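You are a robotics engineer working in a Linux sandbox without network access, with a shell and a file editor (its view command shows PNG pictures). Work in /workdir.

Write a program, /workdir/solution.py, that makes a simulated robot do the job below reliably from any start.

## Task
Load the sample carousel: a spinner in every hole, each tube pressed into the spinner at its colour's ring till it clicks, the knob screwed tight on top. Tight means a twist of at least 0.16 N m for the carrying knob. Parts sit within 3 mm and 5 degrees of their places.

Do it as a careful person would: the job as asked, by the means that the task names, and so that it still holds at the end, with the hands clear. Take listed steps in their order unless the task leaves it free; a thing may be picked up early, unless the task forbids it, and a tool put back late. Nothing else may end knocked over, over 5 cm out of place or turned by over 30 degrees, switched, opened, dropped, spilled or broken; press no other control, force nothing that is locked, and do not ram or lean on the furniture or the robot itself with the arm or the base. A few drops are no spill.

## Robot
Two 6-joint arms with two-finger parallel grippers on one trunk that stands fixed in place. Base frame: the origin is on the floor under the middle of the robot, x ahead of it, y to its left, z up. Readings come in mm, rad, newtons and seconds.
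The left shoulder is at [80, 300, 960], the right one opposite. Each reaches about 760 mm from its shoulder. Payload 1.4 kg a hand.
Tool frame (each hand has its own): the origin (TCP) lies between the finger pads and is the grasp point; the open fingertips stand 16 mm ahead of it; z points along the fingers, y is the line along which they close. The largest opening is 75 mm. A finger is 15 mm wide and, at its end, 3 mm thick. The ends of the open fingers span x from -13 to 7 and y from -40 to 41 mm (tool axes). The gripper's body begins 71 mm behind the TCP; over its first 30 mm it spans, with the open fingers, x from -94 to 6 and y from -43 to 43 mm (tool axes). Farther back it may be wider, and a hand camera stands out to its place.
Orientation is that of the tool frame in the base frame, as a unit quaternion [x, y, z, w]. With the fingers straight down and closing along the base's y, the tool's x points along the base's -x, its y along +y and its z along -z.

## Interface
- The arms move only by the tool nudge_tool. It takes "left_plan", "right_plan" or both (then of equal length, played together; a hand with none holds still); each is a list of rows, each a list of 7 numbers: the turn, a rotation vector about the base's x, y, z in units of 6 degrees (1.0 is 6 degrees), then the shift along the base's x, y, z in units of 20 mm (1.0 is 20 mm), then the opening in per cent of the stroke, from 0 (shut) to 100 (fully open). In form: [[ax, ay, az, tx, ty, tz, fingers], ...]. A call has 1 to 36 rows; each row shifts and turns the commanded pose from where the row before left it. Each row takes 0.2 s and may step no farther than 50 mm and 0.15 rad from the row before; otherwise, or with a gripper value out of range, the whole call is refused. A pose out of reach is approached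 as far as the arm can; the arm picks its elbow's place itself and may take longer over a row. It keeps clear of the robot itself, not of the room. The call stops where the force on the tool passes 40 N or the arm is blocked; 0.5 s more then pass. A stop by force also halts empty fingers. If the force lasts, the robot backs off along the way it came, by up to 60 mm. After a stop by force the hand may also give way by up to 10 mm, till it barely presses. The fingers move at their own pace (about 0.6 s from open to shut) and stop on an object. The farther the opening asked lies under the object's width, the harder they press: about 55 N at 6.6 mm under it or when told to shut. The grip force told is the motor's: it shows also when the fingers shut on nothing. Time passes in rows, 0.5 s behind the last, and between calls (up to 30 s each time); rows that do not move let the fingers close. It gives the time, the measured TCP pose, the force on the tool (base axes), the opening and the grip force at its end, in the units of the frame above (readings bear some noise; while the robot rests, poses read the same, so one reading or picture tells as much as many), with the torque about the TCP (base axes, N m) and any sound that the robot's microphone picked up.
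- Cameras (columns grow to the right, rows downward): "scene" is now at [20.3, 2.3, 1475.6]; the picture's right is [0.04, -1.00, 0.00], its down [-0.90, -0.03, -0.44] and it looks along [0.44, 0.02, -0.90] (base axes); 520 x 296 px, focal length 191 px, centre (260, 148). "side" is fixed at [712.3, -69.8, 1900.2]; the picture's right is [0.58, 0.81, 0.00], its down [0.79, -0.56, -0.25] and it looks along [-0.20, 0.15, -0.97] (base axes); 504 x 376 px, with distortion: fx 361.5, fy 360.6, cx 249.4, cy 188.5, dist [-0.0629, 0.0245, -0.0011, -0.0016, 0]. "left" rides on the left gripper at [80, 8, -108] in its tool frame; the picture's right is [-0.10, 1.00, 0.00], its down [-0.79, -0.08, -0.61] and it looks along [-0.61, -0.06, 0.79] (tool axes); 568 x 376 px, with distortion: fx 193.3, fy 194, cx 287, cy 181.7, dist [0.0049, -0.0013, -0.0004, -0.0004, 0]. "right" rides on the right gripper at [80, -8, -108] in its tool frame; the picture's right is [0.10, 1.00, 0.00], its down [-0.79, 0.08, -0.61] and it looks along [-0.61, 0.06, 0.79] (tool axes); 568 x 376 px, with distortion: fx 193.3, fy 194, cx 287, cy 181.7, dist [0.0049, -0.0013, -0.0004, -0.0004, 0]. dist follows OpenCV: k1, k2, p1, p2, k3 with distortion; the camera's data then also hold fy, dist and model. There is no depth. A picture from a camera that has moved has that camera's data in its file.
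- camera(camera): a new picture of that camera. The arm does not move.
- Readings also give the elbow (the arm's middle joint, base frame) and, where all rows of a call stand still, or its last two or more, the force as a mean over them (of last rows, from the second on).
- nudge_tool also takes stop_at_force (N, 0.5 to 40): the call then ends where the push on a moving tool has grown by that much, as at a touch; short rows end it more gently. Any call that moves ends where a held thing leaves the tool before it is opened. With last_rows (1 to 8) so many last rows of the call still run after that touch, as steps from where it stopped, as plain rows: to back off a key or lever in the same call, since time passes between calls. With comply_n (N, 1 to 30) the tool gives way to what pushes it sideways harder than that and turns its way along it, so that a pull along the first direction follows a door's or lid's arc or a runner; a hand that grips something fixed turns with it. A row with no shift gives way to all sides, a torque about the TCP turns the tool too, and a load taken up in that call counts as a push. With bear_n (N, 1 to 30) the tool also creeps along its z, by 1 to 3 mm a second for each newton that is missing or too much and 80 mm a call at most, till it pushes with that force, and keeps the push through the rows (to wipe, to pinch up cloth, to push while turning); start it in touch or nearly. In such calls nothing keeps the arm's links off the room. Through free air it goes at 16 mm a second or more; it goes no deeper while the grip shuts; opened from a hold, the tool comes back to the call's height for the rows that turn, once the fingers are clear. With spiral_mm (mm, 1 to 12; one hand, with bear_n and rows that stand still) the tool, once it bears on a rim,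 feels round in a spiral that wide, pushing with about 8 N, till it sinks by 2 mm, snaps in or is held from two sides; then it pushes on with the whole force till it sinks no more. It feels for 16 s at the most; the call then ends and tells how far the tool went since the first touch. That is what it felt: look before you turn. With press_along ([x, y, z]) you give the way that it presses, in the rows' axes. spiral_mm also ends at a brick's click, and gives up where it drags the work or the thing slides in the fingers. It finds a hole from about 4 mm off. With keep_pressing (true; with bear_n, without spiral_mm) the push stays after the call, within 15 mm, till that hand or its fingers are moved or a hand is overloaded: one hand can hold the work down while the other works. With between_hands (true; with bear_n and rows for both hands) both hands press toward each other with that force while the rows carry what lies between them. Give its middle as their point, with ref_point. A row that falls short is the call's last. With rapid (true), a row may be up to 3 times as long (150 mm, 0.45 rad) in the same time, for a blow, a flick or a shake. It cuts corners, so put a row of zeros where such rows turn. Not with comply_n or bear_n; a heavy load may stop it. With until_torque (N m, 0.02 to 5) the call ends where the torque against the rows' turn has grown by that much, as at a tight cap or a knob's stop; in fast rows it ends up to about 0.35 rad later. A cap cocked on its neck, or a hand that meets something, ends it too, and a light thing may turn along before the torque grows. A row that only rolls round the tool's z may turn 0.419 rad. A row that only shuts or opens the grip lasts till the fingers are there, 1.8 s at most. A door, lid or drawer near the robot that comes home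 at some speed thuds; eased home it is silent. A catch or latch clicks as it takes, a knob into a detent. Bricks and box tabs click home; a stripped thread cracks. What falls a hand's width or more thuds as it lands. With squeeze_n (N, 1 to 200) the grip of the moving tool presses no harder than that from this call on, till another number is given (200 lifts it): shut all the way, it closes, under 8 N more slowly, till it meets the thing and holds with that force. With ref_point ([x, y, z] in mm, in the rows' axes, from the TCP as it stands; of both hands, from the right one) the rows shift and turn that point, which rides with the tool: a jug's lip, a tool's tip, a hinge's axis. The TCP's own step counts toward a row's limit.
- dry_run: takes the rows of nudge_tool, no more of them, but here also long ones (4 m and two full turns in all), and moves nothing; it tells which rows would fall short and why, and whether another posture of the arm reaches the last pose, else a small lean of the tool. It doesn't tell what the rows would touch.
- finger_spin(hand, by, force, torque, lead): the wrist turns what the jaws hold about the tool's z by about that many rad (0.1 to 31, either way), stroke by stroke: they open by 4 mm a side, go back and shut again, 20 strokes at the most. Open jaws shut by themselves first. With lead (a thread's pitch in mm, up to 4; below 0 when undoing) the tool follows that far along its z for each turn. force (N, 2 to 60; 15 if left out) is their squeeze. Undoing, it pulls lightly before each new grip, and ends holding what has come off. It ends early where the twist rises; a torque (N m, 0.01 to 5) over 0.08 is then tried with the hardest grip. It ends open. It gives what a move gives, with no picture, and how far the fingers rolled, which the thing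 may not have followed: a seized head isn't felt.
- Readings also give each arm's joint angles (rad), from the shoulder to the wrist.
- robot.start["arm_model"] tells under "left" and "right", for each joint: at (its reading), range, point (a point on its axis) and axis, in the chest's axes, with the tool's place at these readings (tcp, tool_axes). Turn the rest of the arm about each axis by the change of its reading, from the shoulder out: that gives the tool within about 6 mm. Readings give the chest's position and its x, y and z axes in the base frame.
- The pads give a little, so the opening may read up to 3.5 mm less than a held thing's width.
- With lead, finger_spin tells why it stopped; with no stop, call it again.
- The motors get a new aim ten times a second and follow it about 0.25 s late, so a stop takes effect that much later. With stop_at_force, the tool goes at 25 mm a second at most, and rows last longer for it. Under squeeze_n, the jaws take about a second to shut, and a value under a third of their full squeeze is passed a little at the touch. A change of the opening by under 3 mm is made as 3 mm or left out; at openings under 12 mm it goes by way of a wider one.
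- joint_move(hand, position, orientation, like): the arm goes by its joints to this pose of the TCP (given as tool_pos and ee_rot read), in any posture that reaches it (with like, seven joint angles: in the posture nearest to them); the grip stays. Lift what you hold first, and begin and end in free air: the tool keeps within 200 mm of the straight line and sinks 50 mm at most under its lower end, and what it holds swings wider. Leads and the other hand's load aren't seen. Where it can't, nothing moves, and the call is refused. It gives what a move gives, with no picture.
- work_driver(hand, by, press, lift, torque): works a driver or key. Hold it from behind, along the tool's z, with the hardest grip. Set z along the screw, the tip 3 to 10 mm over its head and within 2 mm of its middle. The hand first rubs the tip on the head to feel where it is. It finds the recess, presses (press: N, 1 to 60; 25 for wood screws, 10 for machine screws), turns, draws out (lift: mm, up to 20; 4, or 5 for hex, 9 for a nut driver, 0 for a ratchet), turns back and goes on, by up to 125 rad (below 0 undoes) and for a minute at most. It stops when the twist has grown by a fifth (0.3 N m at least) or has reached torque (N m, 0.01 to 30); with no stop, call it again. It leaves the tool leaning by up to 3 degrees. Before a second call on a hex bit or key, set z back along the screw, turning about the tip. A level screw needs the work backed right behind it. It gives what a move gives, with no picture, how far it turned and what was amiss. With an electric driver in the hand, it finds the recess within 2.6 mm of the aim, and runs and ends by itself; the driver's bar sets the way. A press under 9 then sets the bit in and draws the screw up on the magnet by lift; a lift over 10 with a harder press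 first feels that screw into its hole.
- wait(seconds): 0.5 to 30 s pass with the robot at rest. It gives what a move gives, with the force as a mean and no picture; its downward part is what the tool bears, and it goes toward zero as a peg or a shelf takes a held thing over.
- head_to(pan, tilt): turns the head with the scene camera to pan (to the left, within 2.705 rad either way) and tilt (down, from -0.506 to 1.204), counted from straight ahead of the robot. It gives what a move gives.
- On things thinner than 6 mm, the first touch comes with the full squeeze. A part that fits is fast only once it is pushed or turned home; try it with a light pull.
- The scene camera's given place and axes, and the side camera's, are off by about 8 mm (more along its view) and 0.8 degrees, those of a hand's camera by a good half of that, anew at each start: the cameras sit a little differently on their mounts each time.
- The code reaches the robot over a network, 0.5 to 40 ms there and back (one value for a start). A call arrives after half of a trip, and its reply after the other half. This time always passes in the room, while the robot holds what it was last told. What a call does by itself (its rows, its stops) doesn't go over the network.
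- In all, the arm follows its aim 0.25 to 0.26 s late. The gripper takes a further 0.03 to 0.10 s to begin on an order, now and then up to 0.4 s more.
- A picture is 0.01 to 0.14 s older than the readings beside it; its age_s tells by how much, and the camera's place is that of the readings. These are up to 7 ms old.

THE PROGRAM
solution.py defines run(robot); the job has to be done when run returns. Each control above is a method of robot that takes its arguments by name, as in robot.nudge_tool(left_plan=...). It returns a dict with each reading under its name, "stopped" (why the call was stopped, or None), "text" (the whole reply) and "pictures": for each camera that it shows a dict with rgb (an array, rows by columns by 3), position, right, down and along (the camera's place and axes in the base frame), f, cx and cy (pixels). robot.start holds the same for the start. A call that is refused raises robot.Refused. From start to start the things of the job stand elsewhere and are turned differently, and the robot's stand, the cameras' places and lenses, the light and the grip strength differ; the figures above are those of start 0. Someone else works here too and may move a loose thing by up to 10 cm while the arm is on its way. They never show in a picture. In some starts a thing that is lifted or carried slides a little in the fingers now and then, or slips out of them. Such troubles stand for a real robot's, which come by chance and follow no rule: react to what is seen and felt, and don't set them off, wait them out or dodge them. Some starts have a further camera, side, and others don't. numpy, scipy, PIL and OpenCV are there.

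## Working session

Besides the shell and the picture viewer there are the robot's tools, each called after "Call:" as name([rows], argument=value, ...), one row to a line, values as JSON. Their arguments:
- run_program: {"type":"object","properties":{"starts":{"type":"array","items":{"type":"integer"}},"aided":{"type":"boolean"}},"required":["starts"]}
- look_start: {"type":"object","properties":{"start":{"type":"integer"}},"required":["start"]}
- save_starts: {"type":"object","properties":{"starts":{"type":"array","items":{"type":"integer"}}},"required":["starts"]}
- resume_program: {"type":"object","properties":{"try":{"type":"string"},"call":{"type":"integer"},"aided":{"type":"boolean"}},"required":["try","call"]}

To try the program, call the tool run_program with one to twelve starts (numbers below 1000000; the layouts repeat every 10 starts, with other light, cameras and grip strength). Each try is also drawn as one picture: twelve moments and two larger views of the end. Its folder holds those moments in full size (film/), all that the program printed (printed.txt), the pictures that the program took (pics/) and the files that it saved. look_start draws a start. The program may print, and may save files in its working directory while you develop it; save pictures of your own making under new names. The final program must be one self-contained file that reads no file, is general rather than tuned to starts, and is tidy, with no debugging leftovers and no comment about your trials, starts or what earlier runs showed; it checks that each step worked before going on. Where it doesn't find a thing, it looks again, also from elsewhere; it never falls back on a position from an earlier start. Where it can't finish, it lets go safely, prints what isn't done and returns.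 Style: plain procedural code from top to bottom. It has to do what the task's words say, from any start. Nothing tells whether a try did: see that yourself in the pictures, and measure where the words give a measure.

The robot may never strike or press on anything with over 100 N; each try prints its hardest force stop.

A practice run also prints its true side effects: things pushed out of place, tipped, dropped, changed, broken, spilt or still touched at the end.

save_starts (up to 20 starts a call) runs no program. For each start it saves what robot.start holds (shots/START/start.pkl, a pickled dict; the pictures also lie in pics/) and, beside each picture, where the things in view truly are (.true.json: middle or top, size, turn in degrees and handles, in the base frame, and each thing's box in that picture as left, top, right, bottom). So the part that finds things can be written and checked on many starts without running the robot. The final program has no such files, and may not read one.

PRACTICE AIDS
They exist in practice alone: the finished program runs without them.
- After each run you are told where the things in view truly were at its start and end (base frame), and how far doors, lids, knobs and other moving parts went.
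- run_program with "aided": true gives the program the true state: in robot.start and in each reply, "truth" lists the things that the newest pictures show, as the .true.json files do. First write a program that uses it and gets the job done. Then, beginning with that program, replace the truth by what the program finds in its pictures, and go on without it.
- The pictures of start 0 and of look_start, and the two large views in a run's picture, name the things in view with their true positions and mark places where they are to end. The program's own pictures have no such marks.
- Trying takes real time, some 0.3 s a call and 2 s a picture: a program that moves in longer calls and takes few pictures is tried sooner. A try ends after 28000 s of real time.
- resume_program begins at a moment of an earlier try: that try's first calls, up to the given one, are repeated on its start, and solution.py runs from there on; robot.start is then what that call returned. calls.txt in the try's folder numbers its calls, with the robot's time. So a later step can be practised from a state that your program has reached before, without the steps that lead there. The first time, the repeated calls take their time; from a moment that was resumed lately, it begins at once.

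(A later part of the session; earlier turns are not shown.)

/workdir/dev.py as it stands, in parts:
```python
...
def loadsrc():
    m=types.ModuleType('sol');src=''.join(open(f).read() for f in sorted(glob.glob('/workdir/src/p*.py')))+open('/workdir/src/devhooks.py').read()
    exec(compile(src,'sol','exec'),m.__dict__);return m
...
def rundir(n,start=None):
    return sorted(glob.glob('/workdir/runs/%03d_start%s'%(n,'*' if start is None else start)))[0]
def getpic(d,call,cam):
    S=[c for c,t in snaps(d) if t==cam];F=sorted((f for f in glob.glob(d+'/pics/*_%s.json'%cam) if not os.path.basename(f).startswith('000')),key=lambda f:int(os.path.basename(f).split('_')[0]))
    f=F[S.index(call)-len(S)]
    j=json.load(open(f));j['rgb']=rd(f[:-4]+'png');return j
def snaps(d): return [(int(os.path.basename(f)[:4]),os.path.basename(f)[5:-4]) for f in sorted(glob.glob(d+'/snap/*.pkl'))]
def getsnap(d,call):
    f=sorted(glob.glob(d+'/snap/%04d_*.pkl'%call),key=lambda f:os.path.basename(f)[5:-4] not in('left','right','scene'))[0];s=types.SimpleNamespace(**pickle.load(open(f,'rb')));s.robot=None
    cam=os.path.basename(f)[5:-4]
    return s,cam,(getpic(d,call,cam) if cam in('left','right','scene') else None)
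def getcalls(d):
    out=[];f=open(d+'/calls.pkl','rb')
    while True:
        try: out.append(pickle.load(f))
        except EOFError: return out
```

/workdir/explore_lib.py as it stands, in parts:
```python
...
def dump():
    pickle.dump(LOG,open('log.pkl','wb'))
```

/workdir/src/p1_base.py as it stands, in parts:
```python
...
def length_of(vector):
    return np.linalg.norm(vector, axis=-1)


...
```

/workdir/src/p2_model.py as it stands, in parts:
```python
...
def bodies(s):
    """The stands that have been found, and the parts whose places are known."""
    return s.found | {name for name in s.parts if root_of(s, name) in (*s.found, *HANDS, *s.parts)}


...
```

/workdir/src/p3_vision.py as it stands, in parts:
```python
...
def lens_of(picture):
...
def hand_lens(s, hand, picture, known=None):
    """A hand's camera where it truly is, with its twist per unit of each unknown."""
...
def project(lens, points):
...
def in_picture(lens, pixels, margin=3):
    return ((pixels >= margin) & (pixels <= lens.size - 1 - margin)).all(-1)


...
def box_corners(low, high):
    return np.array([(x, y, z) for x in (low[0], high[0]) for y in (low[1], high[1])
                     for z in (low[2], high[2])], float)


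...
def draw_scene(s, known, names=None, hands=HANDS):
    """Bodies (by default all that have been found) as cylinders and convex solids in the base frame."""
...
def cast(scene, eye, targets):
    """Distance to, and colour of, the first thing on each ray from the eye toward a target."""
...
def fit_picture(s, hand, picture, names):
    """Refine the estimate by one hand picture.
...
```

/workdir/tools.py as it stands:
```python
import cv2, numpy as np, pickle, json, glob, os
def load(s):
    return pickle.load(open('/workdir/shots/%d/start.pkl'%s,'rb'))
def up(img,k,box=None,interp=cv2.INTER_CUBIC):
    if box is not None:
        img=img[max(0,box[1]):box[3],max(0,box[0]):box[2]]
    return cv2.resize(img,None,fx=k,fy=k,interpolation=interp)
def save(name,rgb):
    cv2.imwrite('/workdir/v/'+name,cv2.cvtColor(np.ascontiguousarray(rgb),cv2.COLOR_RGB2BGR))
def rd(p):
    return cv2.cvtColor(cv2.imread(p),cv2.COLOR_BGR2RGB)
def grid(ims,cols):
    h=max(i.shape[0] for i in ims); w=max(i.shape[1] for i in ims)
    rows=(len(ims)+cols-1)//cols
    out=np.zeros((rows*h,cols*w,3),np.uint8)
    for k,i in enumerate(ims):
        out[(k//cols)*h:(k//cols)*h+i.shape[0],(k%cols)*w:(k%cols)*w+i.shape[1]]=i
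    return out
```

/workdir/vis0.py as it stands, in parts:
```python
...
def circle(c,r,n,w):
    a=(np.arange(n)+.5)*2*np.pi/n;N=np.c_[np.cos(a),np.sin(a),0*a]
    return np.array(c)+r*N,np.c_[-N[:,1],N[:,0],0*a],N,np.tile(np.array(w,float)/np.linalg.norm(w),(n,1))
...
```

View /workdir/v/t17.png

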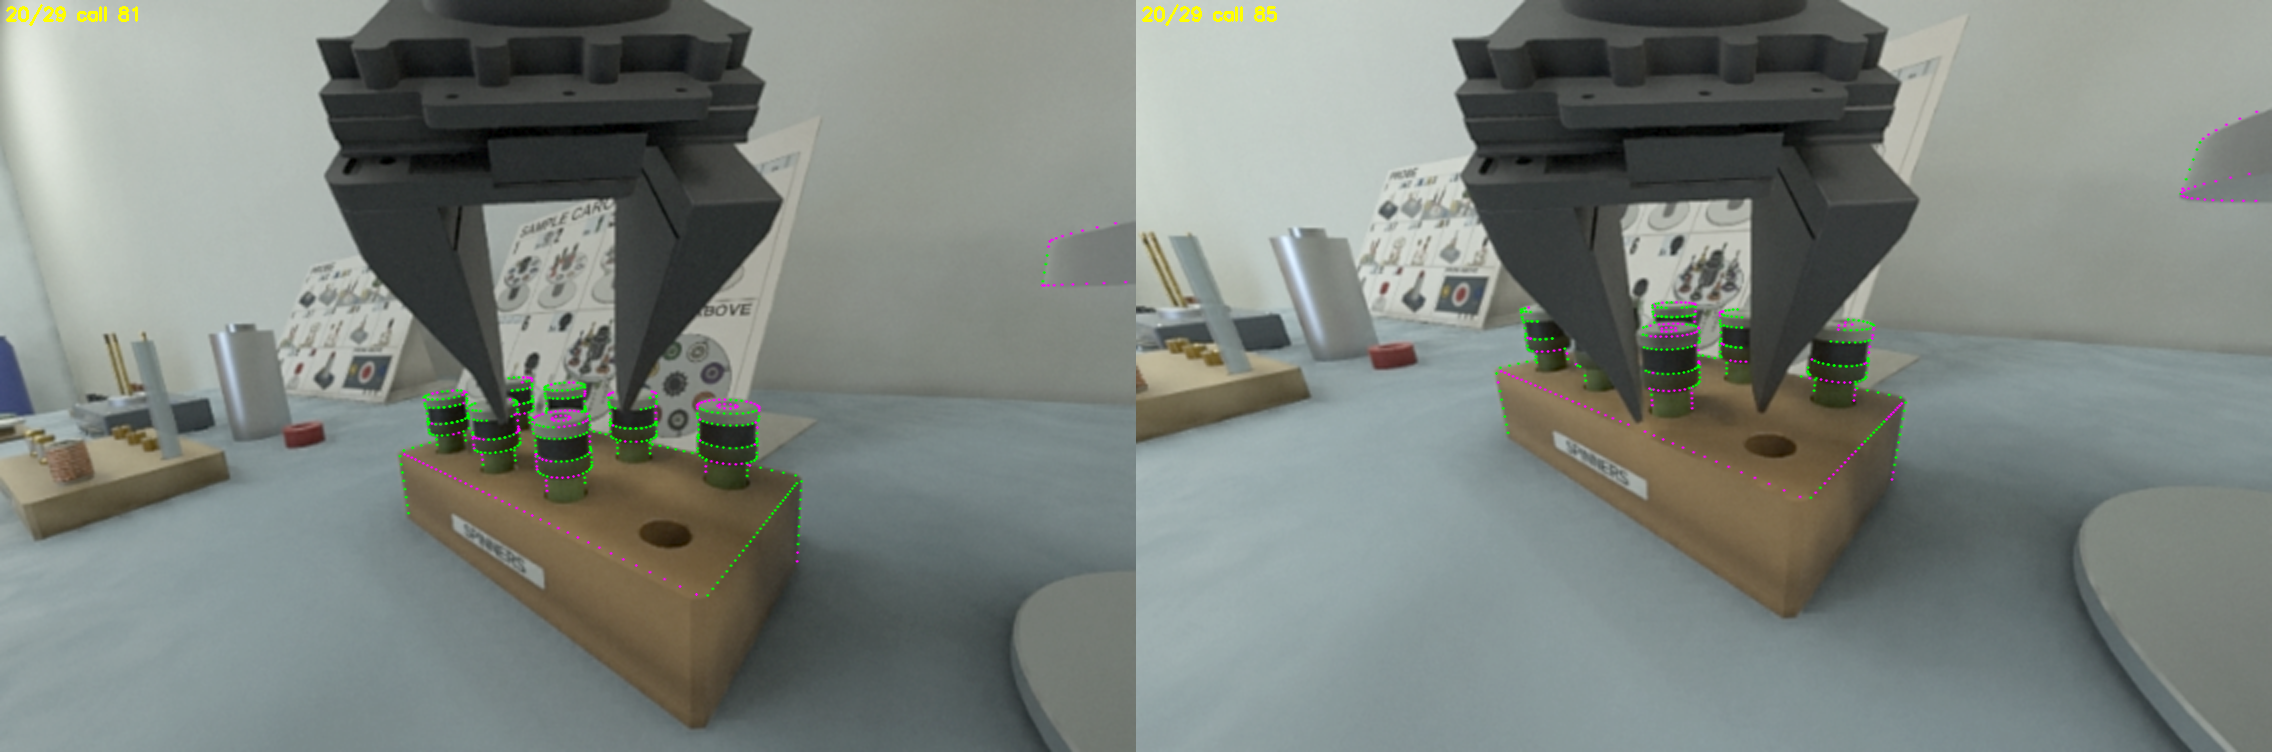

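```bash
cd /workdir; cat > /tmp/o.py <<'E'
import sys;sys.path.insert(0,'/workdir')
from dev import *
M=loadsrc()
d=rundir(20,29)
def draw(pic,k):
    lens=M.lens_of(pic);im=up((255*(pic['rgb']/255.)**.55).astype('u1'),k).copy()
    C=M.box_corners((-95,-410,862),(135,410,918))
    for a,b in ((0,1),(2,3),(4,5),(6,7),(0,2),(1,3),(4,6),(5,7),(0,4),(1,5),(2,6),(3,7)):
        for p in M.project(lens,np.linspace(C[a],C[b],30)): cv2.circle(im,tuple(np.round(p*k+(k-1)/2).astype(int)),1,(255,0,0),-1)
    return im
j=json.load(open(d+'/pics/000_side.json'));j['rgb']=rd(d+'/pics/000_side.png')
c=[c for c,t in snaps(d) if t=='scene'][0]
a,b=draw(j,3),draw(getpic(d,c,'scene'),3)
W=max(a.shape[1],b.shape[1]);save('o.png',np.vstack([np.pad(x,((0,0),(0,W-x.shape[1]),(0,0))) for x in(a,b)]))
E
python /tmp/o.py; grep -n guard *.py | head -5
```

```text
t13.py:25:pickle.dump((S,free),open('guard.pkl','wb'))
```

View /workdir/v/o.png

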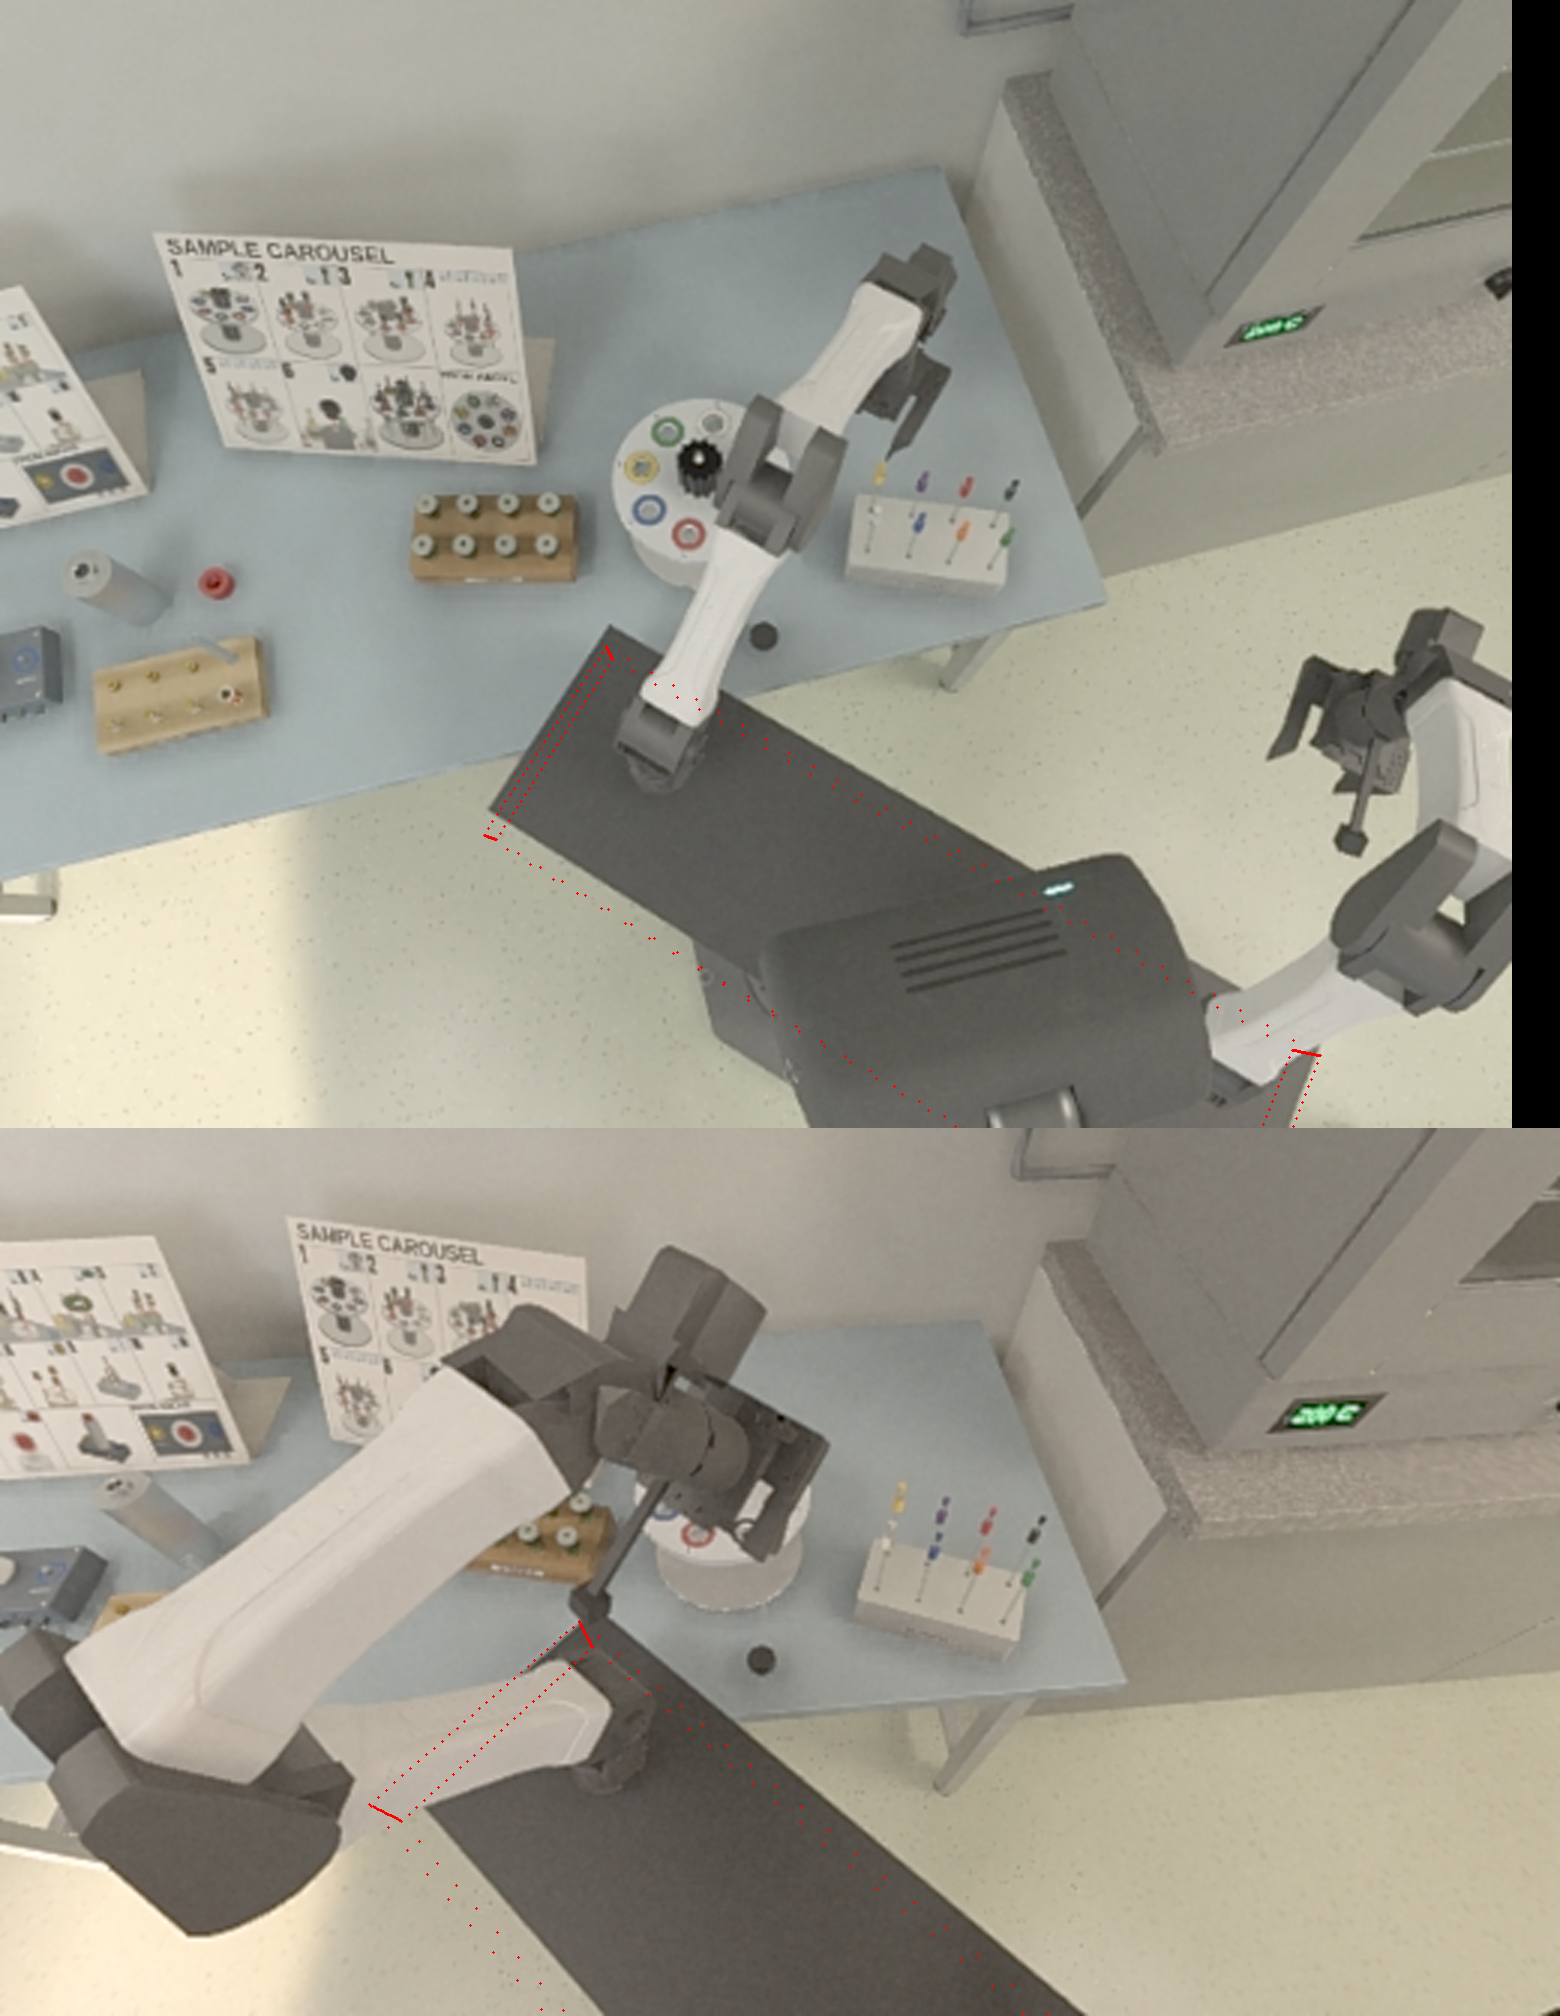

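```bash
cd /workdir; cat > /tmp/o.py <<'E'
import sys;sys.path.insert(0,'/workdir')
from dev import *
M=loadsrc()
lo,hi=eval(sys.argv[1]),eval(sys.argv[2])
C=M.box_corners(lo,hi)
if not os.path.exists('/tmp/cand.pkl'):
    cand=[]
    for d in sorted(glob.glob('runs/020_start*')):
        for c,t in snaps(d):
            if t not in('left','right') or c<35: continue
            s,cam,pic=getsnap(d,c);lens=M.hand_lens(s,cam,pic)
            for y in(420,-420):
                p=np.array([[150,y,880.]]);u=M.project(lens,p)
                if M.in_picture(lens,u,25)[0] and M.cast(M.draw_scene(s,{}),lens.at,p)[0][0]>M.length_of(p-lens.at)[0]: cand.append((M.length_of(p-lens.at)[0],d,c,y,lens.at))
    pickle.dump(cand,open('/tmp/cand.pkl','wb'))
cand=pickle.load(open('/tmp/cand.pkl','rb'));cand.sort(key=lambda c:c[0])
pick=[]
for c in cand:
    if all(M.length_of(c[4]-p[4])>60 for p in pick): pick.append(c)
ims=[]
for dist,d,c,y,at in pick[:8]:
    s,cam,pic=getsnap(d,c);M.fit_picture(s,cam,pic,sorted(M.bodies(s)));lens=M.hand_lens(s,cam,pic);k=4
    im=up((255*(pic['rgb']/255.)**.55).astype('u1'),k).copy()
    for a,b in ((0,1),(2,3),(4,5),(6,7),(0,2),(1,3),(4,6),(5,7),(0,4),(1,5),(2,6),(3,7)):
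        for p in M.project(lens,np.linspace(C[a],C[b],60 if abs(a-b)>1 else 8)): cv2.circle(im,tuple(np.round(p*k+(k-1)/2).astype(int)),1,(255,0,0),-1)
    u=M.project(lens,np.array([[150,y,880.]]))[0].astype(int);u=np.clip(u,60,[568-61,376-61])
    im=np.ascontiguousarray(im[(u[1]-60)*k:(u[1]+60)*k,(u[0]-60)*k:(u[0]+60)*k][::-1,::-1]);cv2.putText(im,'%s %d eye %s'%(d[-2:],c,at.round()),(5,20),0,.6,(255,255,0),2);ims.append(im)
while len(ims)%4: ims.append(ims[0]*0)
save('o.png',np.vstack([np.hstack(ims[i:i+4]) for i in range(0,len(ims),4)]))
E
python /tmp/o.py "(-95,-410,862)" "(135,410,918)"
```

```text
(no output)
```

View /workdir/v/o.png

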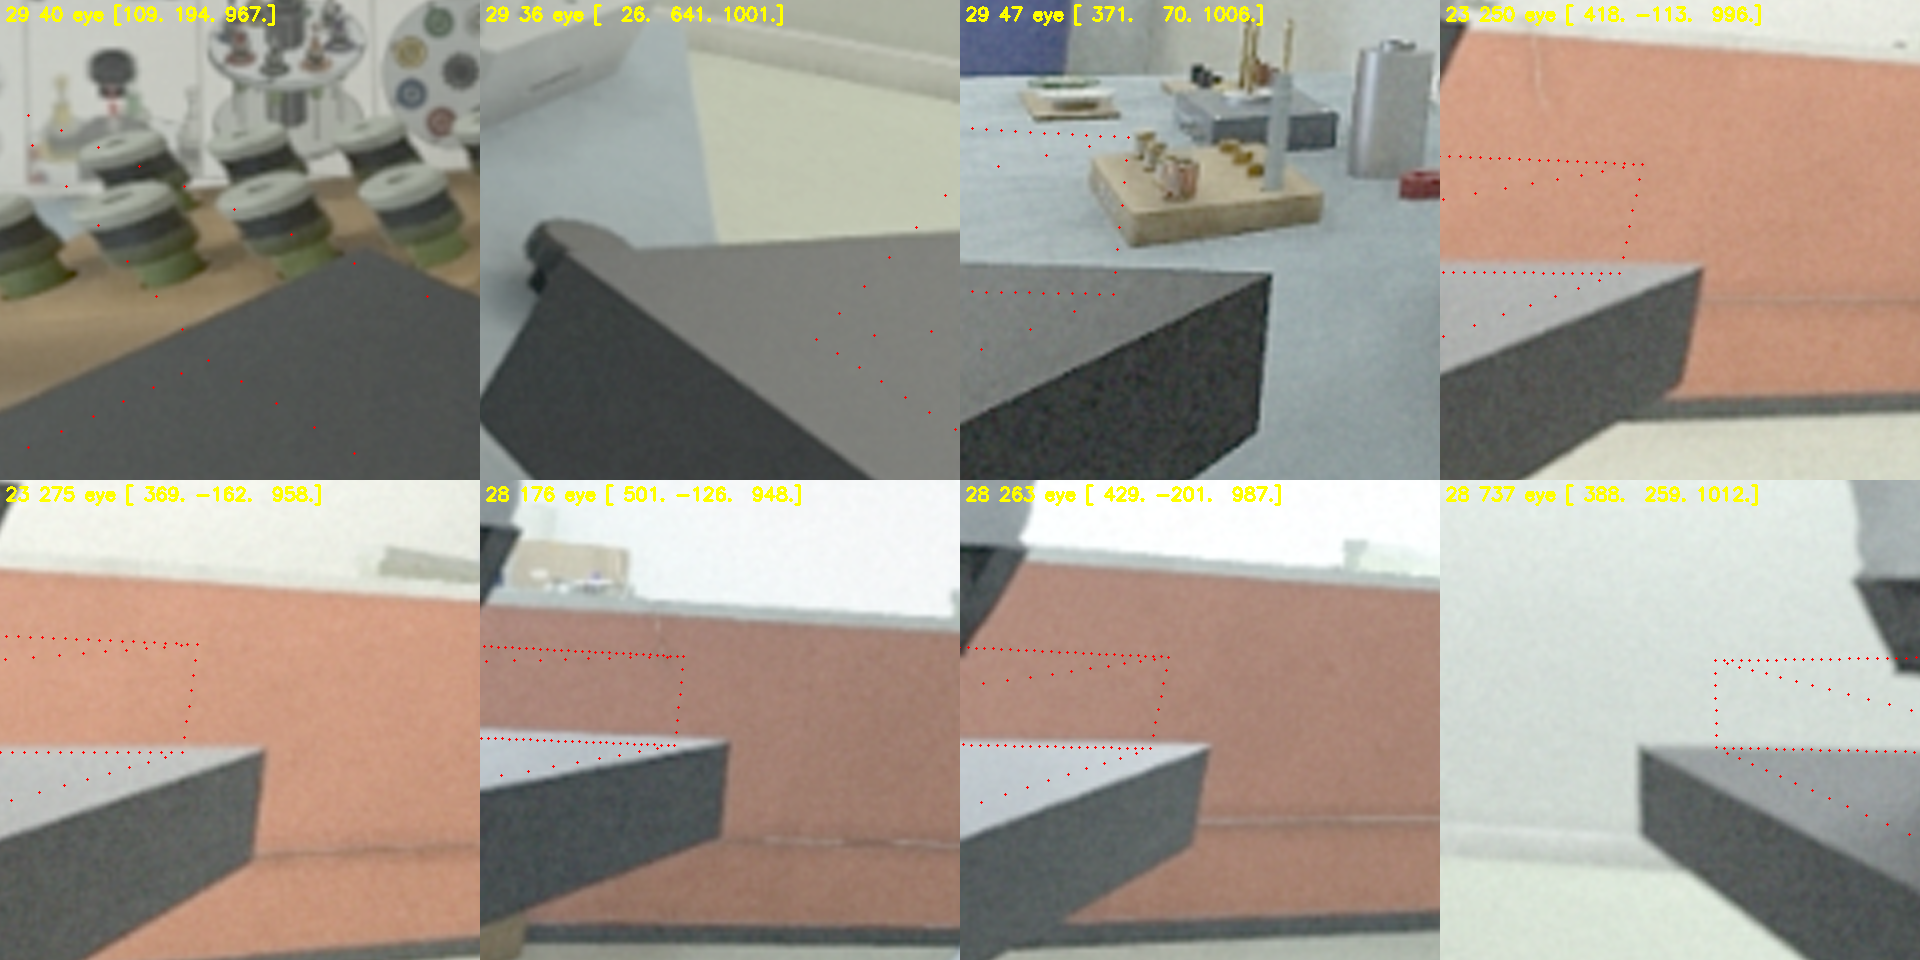

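```bash
cd /workdir; cat > /tmp/o2.py <<'E'
import sys;sys.path.insert(0,'/workdir')
from dev import *
from scipy.optimize import least_squares
M=loadsrc()
obs=[(29,40,(365,245),None),(29,36,(76,240),None),(29,47,(312,274),(298,430)),(23,250,(263,267),(243,385)),(23,275,(264,269),(251,378)),(28,176,(248,262),(241,357)),(28,263,(251,265),(233,363)),(28,737,(200,266),(201,355))]
L=[]
for st,c,a,b in obs:
    s,cam,pic=getsnap(rundir(20,st),c);M.fit_picture(s,cam,pic,sorted(M.bodies(s)));lens=M.hand_lens(s,cam,pic);sg=-1 if c==737 else 1
    u=M.project(lens,np.array([[150,420*sg,880.]]))[0].astype(int);u=np.clip(u,60,[568-61,376-61])
    for k,p in enumerate((a,b)):
        if p: L.append((lens,sg,k,u-60+(479-np.array(p)-1.5)/4))
r=least_squares(lambda x:np.concatenate([M.project(l,np.array([[x[0],sg*x[1],x[2+k]]]))[0]-u for l,sg,k,u in L]),[160,430,865,805],loss='soft_l1')
print(r.x,r.fun.round(1))
E
python /tmp/o2.py; cat t13.py | head -40
```

```text
[167.36 424.41 862.91 801.39] [  0.7  -1.4 -15.4  -1.3   4.3  -1.1   4.7  -1.8  -2.3   0.4  -1.7   0.5  -4.1   0.7  -3.6  -0.2  -4.3  -0.3  -3.7  -0.3  -3.7   0.3  -3.6   0.2   0.3   1.6   0.3   1.5]
from dev import *
import re
from scipy.optimize import least_squares
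M=loadsrc()
d=rundir(15,0);D=pickle.load(open(d+'/dry.pkl','rb'));s=getsnap(d,snaps(d)[-1][0])[0]
L,R=s.arms['left'],s.arms['right']
S=[];free=[]
for r in D:
    m=re.search(r'row (\d+): the arm would meet the other arm; short by ([\d.]+) mm',r['text'])
    if not m:
        if 'every' in r['text']: free.append((r['path'][-1],r['right'],r['opening']))
        continue
    k=int(m[1])-1
    if k<4: continue
    f=min(float(m[2])/7.5,1);q=r['path'][k]*(1-f)+f*r['path'][k-1]
    S.append((q,r['right'],r['opening']))
print(len(S),len(free))
def ballgap(q,qr,op):
    a,ra=M.arm_balls(s,'left',q,M.hand_balls(s,'left',op,False));b,rb=M.arm_balls(s,'right',qr,M.hand_balls(s,'right',op,False))
    G=np.linalg.norm(a[0][:,None]-b[0],axis=2)-ra[:,None]-rb
    return G.min(),np.unravel_index(G.argmin(),G.shape)
g=[ballgap(*x) for x in S];print(np.sort([x[0] for x in g]).round())
print([(int(x[0]),int(x[1][0]),int(x[1][1]),y[2]) for x,y in zip(g,S) if x[0]>45])
print('free',np.sort([ballgap(*x)[0] for x in free]).round()[:10])
pickle.dump((S,free),open('guard.pkl','wb'))
print([(int(x[0]),int(x[1][0]),int(x[1][1]),y[2]) for x,y in zip(g,S)])
for d in (rundir(8,0),rundir(14,0)):
    C=getcalls(d);s=getsnap(d,snaps(d)[-1][0])[0]
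    i=[k for k,c in enumerate(C) if 'out of reach' in c[3].get('text','')][0];o=C[i][3]
    M.take_readings(s,o);print(ballgap(s.arms['left'].q,s.arms['right'].q,75),s.arms['left'].opening,s.arms['right'].opening,np.array(C[i][2]['left_plan']).round(2).tolist()[:12])
    print(o['left_joint angles'],o['right_joint angles'],np.degrees(s.arms['left'].aim-s.arms['left'].q))
```

```bash
cd /workdir; cat > t24.py <<'E'
"force and miss statistics: t24.py run"
from dev import *
import re
run=int(sys.argv[1])
for d in sorted(glob.glob('runs/%03d_start*'%run)):
    C={c:(n,kw,o) for c,n,kw,o in getcalls(d)};rows=[]
    for l in open(d+'/log.txt'):
        m=re.match(r'\[(\d+) \d+s\] follow (\w+) n (\d+) move \[(.*)\] miss \[(.*)\] mm \[(.*)\]',l)
        if m:
            o=C[int(m[1])][2];rows.append((int(m[1]),np.linalg.norm(o[m[2]+'_ft_force']),np.abs(np.array(m[5].split(),float)).max(),np.linalg.norm(np.array(m[6].split(),float))))
    a=np.array(rows)
    print(d[5:],len(a),*[n+' '+str(np.percentile(a[:,k],[50,90]).round(1))+' '+' '.join('%d:%.0f'%(r[0],r[k]) for r in a[np.argsort(-a[:,k])[:3]]) for k,n in((1,'F'),(2,'deg'),(3,'mm'))],sep=' | ')
E
python t24.py 20
```

```text
020_start20 | 54 | F [1.5 4.6] 77:6 97:5 101:5 | deg [0.5 0.9] 97:2 91:1 68:1 | mm [2.6 5.5] 97:16 91:9 115:7
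020_start21 | 32 | F [1.5 3.5] 54:7 51:7 21:4 | deg [0.5 1.1] 47:2 51:1 3:1 | mm [2.1 5.7] 51:9 38:6 36:6
020_start23 | 132 | F [1.2 2.5] 45:6 91:6 304:6 | deg [0.4 0.8] 141:2 73:1 142:1 | mm [2.4 4.4] 223:8 45:5 32:5
020_start26 | 30 | F [1.6 3.1] 25:4 45:3 61:3 | deg [0.6 1.5] 60:2 15:2 8:2 | mm [2.2 8.6] 60:22 36:12 45:11
020_start28 | 273 | F [1.3 3.4] 806:7 294:6 150:6 | deg [0.5 1.2] 810:10 634:3 648:3 | mm [2.6 5. ] 810:25 789:11 371:9
020_start29 | 36 | F [1.2 2.6] 84:36 82:32 1:3 | deg [0.4 0.8] 84:13 82:13 22:2 | mm [1.6 3.7] 84:33 82:32 1:5
```

```bash
cd /workdir; grep follow runs/020_start26/log.txt | cut -c1-200 | sed 's/\[\([0-9]*\) [0-9]*s\]/\1/; s/  */ /g'; grep -E "^\[(9[0-9]) " runs/020_start20/log.txt | grep follow | sed 's/  */ /g'; cat t12.py
```

```text
1 follow left n 9 move [ 0. -22.92 0. 0. 0. 0. ] miss [ 0.23 -0.29 0.92 -0.97 0.52 0.69] mm [ 1.01 1.04 -2.26]
3 follow right n 9 move [ 0. -22.92 0. 0. 0. 0. ] miss [ 0. -0.17 -0.69 0.97 -0.17 0. ] mm [-1.7 0.49 3.68]
6 follow left n 14 move [ 36.1 -20.51 33.29 -25.44 -1.21 35.01] miss [ 0. -0.29 0.11 -0.06 -0.62 0.17] mm [-0.41 -1.93 0.3 ]
8 follow right n 13 move [ -0.4 -43.6 29.91 0.57 -0.81 0.97] miss [-0.17 -0.11 -0.17 1.55 -0.1 0.29] mm [-5.69 -0.05 -1.5 ]
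13 follow right n 17 move [ 7.42 59.71 -42.46 -3.73 -0.93 -2.84] miss [ 0.03 0.22 -0.17 -0.05 0.01 0.03] mm [ 0.94 0.34 -0.56]
15 follow right n 11 move [ 14.58 20.2 -33.05 18.68 19.74 53.7 ] miss [-0.09 -1.01 1.65 -1.44 -0.32 -0.3 ] mm [0.29 0.21 0.72]
18 follow right n 25 move [-21.77 -79.01 74.2 -15.01 -18.4 -50.88] miss [ 0.52 -0.17 -0.06 0.11 0.53 0.29] mm [-0.52 0.43 0.65]
19 follow left n 13 move [ -0.82 50.15 -17.8 -17.24 0.35 -0.83] miss [ 0.02 -0.01 -0.02 -0.06 -0.01 -0.14] mm [ 0.36 -0.05 0.25]
21 follow left n 12 move [-12.57 23.62 -30.1 30.78 -13.36 -91.47] miss [ 0.13 0.04 0.13 -0.19 0.36 0.25] mm [-0.08 0.1 -0.85]
23 follow right n 20 move [ 32.9 65.37 -31.39 -21.7 -5.08 -14.58] miss [-0.01 0.52 -0.01 -0.08 -0.25 0.09] mm [-0.55 0.5 -3.72]
25 follow right n 10 move [ 14.73 14.67 -24.86 21.98 26.74 81.88] miss [-0. -0.18 0.22 -0.38 -0.15 -0.17] mm [0.17 0.74 0.49]
27 follow left n 11 move [ 27.96 11.14 -27.14 -16.51 -14.6 57.66] miss [ 0.17 -0.14 0.16 0.18 -0.01 -0.13] mm [-1.66 -1.19 0.09]
29 follow left n 9 move [ 6.43 -13.31 23.24 -16.77 43.78 55.33] miss [-0.13 0.25 -0.67 0.5 0.11 0.19] mm [1.04 1. 1.12]
31 follow left n 22 move [-21.31 -71.33 52.31 19.25 -15.88 -21.03] miss [ 0.29 -0.29 0.11 0.06 0.41 0.11] mm [-0.84 0.14 0.08]
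32 follow right n 5 move [ -9.82 0.08 -11.3 -17.86 -1.97 -44.13] miss [ 0.02 0.49 -1.3 0.85 0.19 0.25] mm [0.97 0.51 2.05]
34 follow right n 27 move [-38.22 -80.79 69.1 16.96 -20.01 -23.61] miss [ 0.17 -0.52 0.23 -0.06 -0.1 -0.11] mm [-0.95 0.79 0.3 ]
36 follow right n 31 move [ 48.75 95.6 -37.43 -92.6 -14.7 -1.14] miss [-0.05 0.43 0.48 0.7 -0.2 -0.29] mm [ -2.94 -3.67 -10.55]
38 follow right n 2 move [ 0.34 -1.34 0.37 -1.08 0.25 0.77] miss [-0.06 -0.15 -0.19 -0.52 0.16 0.15] mm [2.27 1.12 4.9 ]
39 follow right n 6 move [ 1.46 10.26 -16.61 7.13 1.15 0.38] miss [ 0.14 0.05 -0.29 0.26 0.06 0.02] mm [-0.86 1.38 0.56]
42 follow right n 8 move [-0. -7.42 -0.77 8.18 -0. -0. ] miss [-0.23 0.2 0.2 0.13 -0.11 -0.11] mm [ 1.21 -2.44 -4.35]
45 follow right n 14 move [-28.86 1.6 -27.48 27.71 -7.41 -4.48] miss [-0.01 1.38 -1.34 1.51 0.13 -0.1 ] mm [ 0.28 -0.53 -11.11]
46 follow left n 23 move [ 14.01 80.18 -53.24 -37.89 -28.49 -19.06] miss [-0.09 -0.03 0.53 -0.67 -0.1 -0.08] mm [ 0.41 0.6 -1.66]
49 follow right n 1 move [ 0.47 0.82 0.76 -1.77 0.27 -0.7 ] miss [-0.07 -0.01 -0.36 0.68 -0.04 0.01] mm [-0.4 -0.95 0.66]
60 follow right n 4 move [0. 1.13 0. 0. 0. 0. ] miss [ 0. -0.39 -2.46 0.8 -0.11 0. ] mm [ 2.98 1.55 21.31]
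61 follow right n 8 move [-0.34 -0.66 7.03 -5.62 -0.97 -0.06] miss [ 0. 0.03 0.36 -0.56 0.57 -0.17] mm [ 1.43 -1.23 -1.39]
65 follow right n 4 move [ 0.02 -0.25 -6.07 6.07 -0. -0. ] miss [-0.02 -0.32 -0.23 -0.68 -0.11 0. ] mm [1.54 0.74 8.17]
69 follow left n 25 move [ 2. -16.55 86.68 -83.36 61.2 35.96] miss [-0.11 0.16 0.75 -0.18 0.1 -0.15] mm [-4.89 2.51 -3.39]
71 follow left n 1 move [ 0.07 0.46 -1.62 0.27 -0.1 -0.06] miss [-0.07 -0.18 -0.56 0.08 -0.01 0.06] mm [ 3.91 -0.72 3.17]
72 follow left n 5 move [-4.94 8.32 -7.92 -0.92 -4.4 -2.43] miss [-0.16 0.27 -0.21 -0.39 -0.29 -0.15] mm [1.75 0.14 0.18]
75 follow left n 8 move [ 0.06 -16.86 -0.59 17.49 0.02 0. ] miss [ 0.05 -0.1 0.02 -0.42 -0.02 -0. ] mm [ 1.03 -0.62 1.91]
[91 356s] follow left n 1 move [ 0.07 -0.19 1.72 -0.16 0.22 0.13] miss [-0.07 0.07 -1.32 0.27 -0.11 -0.01] mm [ 2.31 -0.68 8.16]
[97 381s] follow left n 5 move [0. 1.71 0. 0. 0. 0. ] miss [-0.06 0.18 -2.41 0.29 0. 0.11] mm [ 4.91 -1.95 14.83]
[98 385s] follow left n 7 move [ 0.06 -2.59 9.93 -6.75 -0.03 -0.05] miss [-0. 0.02 -0.59 0.16 -0.09 -0.07] mm [ 1.03 -0.75 3.69]
from dev import *
M=loadsrc()
R=[]
for d in sorted(sum((glob.glob('runs/%s_*'%n) for n in sys.argv[1:]),[])):
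    f=open(d+'/friction.pkl','rb')
    while True:
        try: r=pickle.load(f);r['d']=d;R.append(r)
        except EOFError: break
print(len(R))
for j in range(6):
  for w in (-1,1):
    K=[r for r in R if r['way'][j]==w]
    y=np.degrees([r['aim'][j]-r['q'][j] for r in K])
    P=[np.vstack([r['start'],r['path']])[:,j] for r in K]
    last=np.degrees([abs(p[-1]-p[-2]) for p in P]); 
    moved=np.degrees([abs(r['q'][j]-r['start'][j]) for r in K])
    lev=np.array([r['lever'][min(max(j-1,0),2)] for r in K])
    ok=moved>0.15
    A=np.column_stack([np.ones(len(y)),lev-1,1/(1+last/0.7)])[ok]
    c=np.linalg.lstsq(A,y[ok],rcond=None)[0]
    print(j,w,ok.sum(),'mean %.2f sd %.2f'%(y[ok].mean(),y[ok].std()),'fit',c,'res %.2f'%(y[ok]-A@c).std(),'lever %.2f..%.2f'%(lev.min(),lev.max()))
```

```bash
cd /workdir; grep -E "^\[(4[5-9]|5[0-9]|6[0-5]) " runs/020_start26/log.txt | grep -v "look " | cut -c1-200| sed 's/  */ /g'; python - <<'E'
from dev import *
M=loadsrc()
d=rundir(20,26);C=getcalls(d)
for c,n,kw,o in C[44:66]:
    if n=='camera':
        s=getsnap(d,c)[0];print('   aim-q',np.degrees(s.arms['right'].aim-s.arms['right'].q).round(2));continue
    r=np.array(kw.get('right_plan',[[0]*7]))
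    print(c,n,len(r),o['right_tool_pos'],np.round(np.delete(o['right_joint angles'],2)*57.3,2),o['right_ft_force'],o['stopped'])
print(np.degrees(s.arms['right'].lag), np.degrees(s.arms['right'].low))
E
```

```text
[45 164s] follow right n 14 move [-28.86 1.6 -27.48 27.71 -7.41 -4.48] miss [-0.01 1.38 -1.34 1.51 0.13 -0.1 ] mm [ 0.28 -0.53 -11.11]
[45 164s] view left az -50.00 dist 270 dip 14.00 aside 0.00 hidden 0.00
[46 173s] follow left n 23 move [ 14.01 80.18 -53.24 -37.89 -28.49 -19.06] miss [-0.09 -0.03 0.53 -0.67 -0.1 -0.08] mm [ 0.41 0.6 -1.66]
[48 177s] line up: miss [-5.55 -2.97] gap 22.79 lean 0.96 in hand [ 1.11 0.27 1.55 0.73 -2. ]
[49 180s] follow right n 1 move [ 0.47 0.82 0.76 -1.77 0.27 -0.7 ] miss [-0.07 -0.01 -0.36 0.68 -0.04 0.01] mm [-0.4 -0.95 0.66]
[49 180s] steer miss [-2.52 -1.57] gap 14.64
[50 184s] steer miss [-3.5 -2.13] gap 1.16
[51 190s] steer miss [-0.03 0.07] gap 7.21
[53 194s] line up: miss [-0.32 2.35] gap 9.27 lean 0.40 in hand [ 1.18 0.28 1.54 0.75 -1.99]
[53 194s] steer miss [-0.32 2.35] gap 9.27
[54 199s] steer miss [-0.39 1.03] gap 4.19
[55 205s] steer miss [ 1.62 -0.83] gap 6.93
[56 211s] steer miss [1.48 1.07] gap 11.51
[59 220s] line up: miss [-0.11 -0.46] gap 8.37 lean 0.47 in hand [ 1.16 0.28 1.48 0.74 -1.96]
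[60 225s] follow right n 4 move [0. 1.13 0. 0. 0. 0. ] miss [ 0. -0.39 -2.46 0.8 -0.11 0. ] mm [ 2.98 1.55 21.31]
[61 230s] follow right n 8 move [-0.34 -0.66 7.03 -5.62 -0.97 -0.06] miss [ 0. 0.03 0.36 -0.56 0.57 -0.17] mm [ 1.43 -1.23 -1.39]
[63 235s] ENTER [ 1.49 -0.04 -13.21] F [2.5, 1.9, -0.6] in hand [ 1.23 0.27 1.35 0.74 -1.57]
[63 235s] LOWERED [ 1.11 0.92 -13.22] of 12.28 [2.5, 1.9, -0.6]
[65 240s] follow right n 4 move [ 0.02 -0.25 -6.07 6.07 -0. -0. ] miss [-0.02 -0.32 -0.23 -0.68 -0.11 0. ] mm [1.54 0.74 8.17]
45 nudge_tool 24 [688.6, 9.1, 981.3] [21.6  59.99 40.28 11.52 69.1  -4.99] [2.7, 1.9, 0.4] None
46 nudge_tool 1 [688.5, 9.1, 981.3] [21.6  59.88 40.4  11.52 69.1  -4.99] [2.5, 1.7, 1.1] None
   aim-q [ 0.03 -1.29  1.35 -1.47  0.11 -0.14]
   aim-q [ 0.03 -1.29  1.35 -1.47  0.11 -0.14]
49 nudge_tool 6 [689.0, 13.6, 972.6] [22.   60.68 40.8  10.43 69.33 -5.67] [-0.4, -1.2, -1.1] None
50 nudge_tool 15 [687.9, 12.5, 959.9] [22.   60.91 42.69  9.23 69.39 -5.67] [-1.9, -1.6, -1.3] None
51 nudge_tool 15 [690.3, 14.7, 966.9] [22.   60.8  42.4   8.02 69.1  -5.67] [-3.0, -1.8, -0.5] None
   aim-q [ 0.09 -0.37 -0.87 -0.49 -0.21 -0.22]
   aim-q [ 0.09 -0.37 -0.87 -0.49 -0.21 -0.22]
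54 nudge_tool 15 [690.5, 12.6, 961.8] [22.12 60.8  43.09  7.79 69.91 -5.67] [-4.1, -0.8, -2.0] None
55 nudge_tool 15 [692.3, 12.1, 964.9] [22.   60.91 42.52  8.02 70.31 -5.67] [0.9, 0.7, -0.6] None
56 nudge_tool 15 [692.2, 12.9, 970.4] [22.12 60.68 42.    8.19 70.08 -5.67] [-2.1, -1.1, -0.6] None
57 nudge_tool 15 [690.4, 12.4, 965.8] [22.12 60.68 42.29  8.71 70.31 -5.67] [-3.6, -1.7, -1.5] None
   aim-q [-0.03 -0.26 -0.76  0.07 -0.38 -0.22]
   aim-q [-0.03 -0.26 -0.76  0.07 -0.38 -0.22]
60 nudge_tool 9 [693.8, 13.8, 974.7] [22.12 61.43 39.82  9.51 70.19 -5.67] [-2.3, -1.7, -0.4] None
61 nudge_tool 13 [692.0, 10.2, 945.1] [21.77 60.8  47.22  3.32 69.79 -5.9 ] [2.5, 1.9, -0.6] None
   aim-q [-0.19 -1.03  0.1  -0.33 -0.75 -0.04]
   aim-q [-0.19 -1.03  0.1  -0.33 -0.75 -0.04]
64 nudge_tool 4 [691.8, 10.1, 945.2] [21.77 60.68 47.33  3.21 69.79 -5.9 ] [-0.6, -0.1, -1.0] None
65 nudge_tool 9 [693.8, 11.1, 983.4] [21.77 60.11 41.03  8.59 69.68 -5.9 ] [2.2, 0.8, 0.0] None
   aim-q [-0.19  0.06  0.21  0.37 -0.64 -0.04]
[[-0.65 -1.37 -1.   -2.08 -0.98 -1.  ]
 [ 0.5   0.62  1.43  0.87  1.01  0.96]] [-148.    -88.     25.22  -88.      2.   -118.  ]
```

```bash
cd /workdir; cat t19.py; sed -n 50,53p runs/020_start26/calls.txt | cut -c1-600; python - <<'E'
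from dev import *
C=getcalls(rundir(20,26))
c,n,kw,o=C[49];print(np.array(kw['right_plan']));print(o['text'][:1500]);print(o.keys())
E
```

```text
from dev import *
M=loadsrc()
d=rundir(int(sys.argv[1]),int(sys.argv[2]));s,_,_=getsnap(d,snaps(d)[-1][0])
f=open(d+'/friction.pkl','rb');R=[]
while True:
    try:R.append(pickle.load(f))
    except EOFError:break
for h in M.HANDS:
    a=s.arms[h];a.lag=M.LAG.copy();rows=[]
    for r in R:
        if r['hand']!=h or (r['way']==0).any() or len(r['path'])<5: continue
        lag=M.lag_at(a,r['q'])[(r['way']+1)//2,range(6)]
        p,ro=M.forward(a,np.array([r['aim'],r['q']+lag]))[:2]
        w=p+ro@M.WRIST_CENTRE
        rows.append([*(w[0]-w[1]),*M.turn_between(ro[1],ro[0])/M.DEG,*((r['aim']-r['q']-lag)/M.DEG)])
    rows=np.array(rows)
    for c in np.array_split(rows,6): print(h,len(c),c.mean(0),'sd',c.std(0)[:3])
50 125.8 s nudge_tool
51 129.3 s nudge_tool
52 129.3 s camera
53 129.4 s camera
[[-0.27  0.38 -0.26 -0.13 -0.3  -0.5   0.  ]
 [ 0.57 -0.77  0.64  0.18  0.68  1.05  0.  ]
 [-0.55  0.74 -0.61 -0.17 -0.64 -1.    0.  ]
 [ 0.52 -0.7   0.58  0.16  0.61  0.95  0.  ]
 [-0.49  0.66 -0.55 -0.15 -0.58 -0.9   0.  ]
 [ 0.47 -0.63  0.52  0.14  0.55  0.85  0.  ]
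 [-0.44  0.59 -0.49 -0.13 -0.52 -0.8   0.  ]
 [ 0.41 -0.56  0.46  0.13  0.49  0.75  0.  ]
 [-0.39  0.52 -0.43 -0.12 -0.45 -0.71  0.  ]
 [ 0.36 -0.48  0.4   0.11  0.42  0.66  0.  ]
 [-0.33  0.45 -0.37 -0.1  -0.39 -0.61  0.  ]
 [ 0.31 -0.41  0.34  0.09  0.36  0.56  0.  ]
 [-0.28  0.38 -0.31 -0.08 -0.33 -0.51  0.  ]
 [ 0.14 -0.18  0.15  0.04  0.16  0.24  0.  ]
 [ 0.    0.    0.    0.    0.    0.    0.  ]]
clock: 125.8
left_tool_pos: [607.9, 94.1, 951.5]
left_ee_rot: [0.348, 0.82, -0.206, 0.404]
left_ft_force: [-3.1, 0.0, -0.9]
left_wrist_torque: [0.01, -0.02, 0.0]
left_opening: 74.9
left_grip_force: 0.0
left_joint angles: [0.246, 0.696, 0.0, 1.227, 0.379, 1.077, -0.332]
left_elbow: [243.9, 254.0, 1161.9]
right_tool_pos: [687.9, 12.5, 959.9]
right_ee_rot: [-0.292, 0.771, 0.225, 0.519]
right_ft_force: [-1.9, -1.6, -1.3]
right_wrist_torque: [-0.03, 0.03, -0.03]
right_opening: 23.7
right_grip_force: 20.8
right_joint angles: [0.384, 1.063, 0.0, 0.745, 0.161, 1.211, -0.099]
right_elbow: [292.1, -205.9, 1089.0]
right joints allow a turn about the tool's z of: [2.094, -1.92]
chest position: [-0.0, 0.1, 960.1]
chest axes: [[1.0, 0.0, 0.0], [0.0, 1.0, 0.0], [0.0, 0.0, 1.0]]
head pan, tilt: [0.042, 0.974]
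dict_keys(['stopped', 'text', 'clock', 'left_tool_pos', 'left_ee_rot', 'left_ft_force', 'left_wrist_torque', 'left_opening', 'left_grip_force', 'left_joint angles', 'left_elbow', 'right_tool_pos', 'right_ee_rot', 'right_ft_force', 'right_wrist_torque', 'right_opening', 'right_grip_force', 'right_joint angles', 'right_elbow', "right joints allow a turn about the tool's z of", 'chest position', 'chest axes', 'head pan, tilt'])
```

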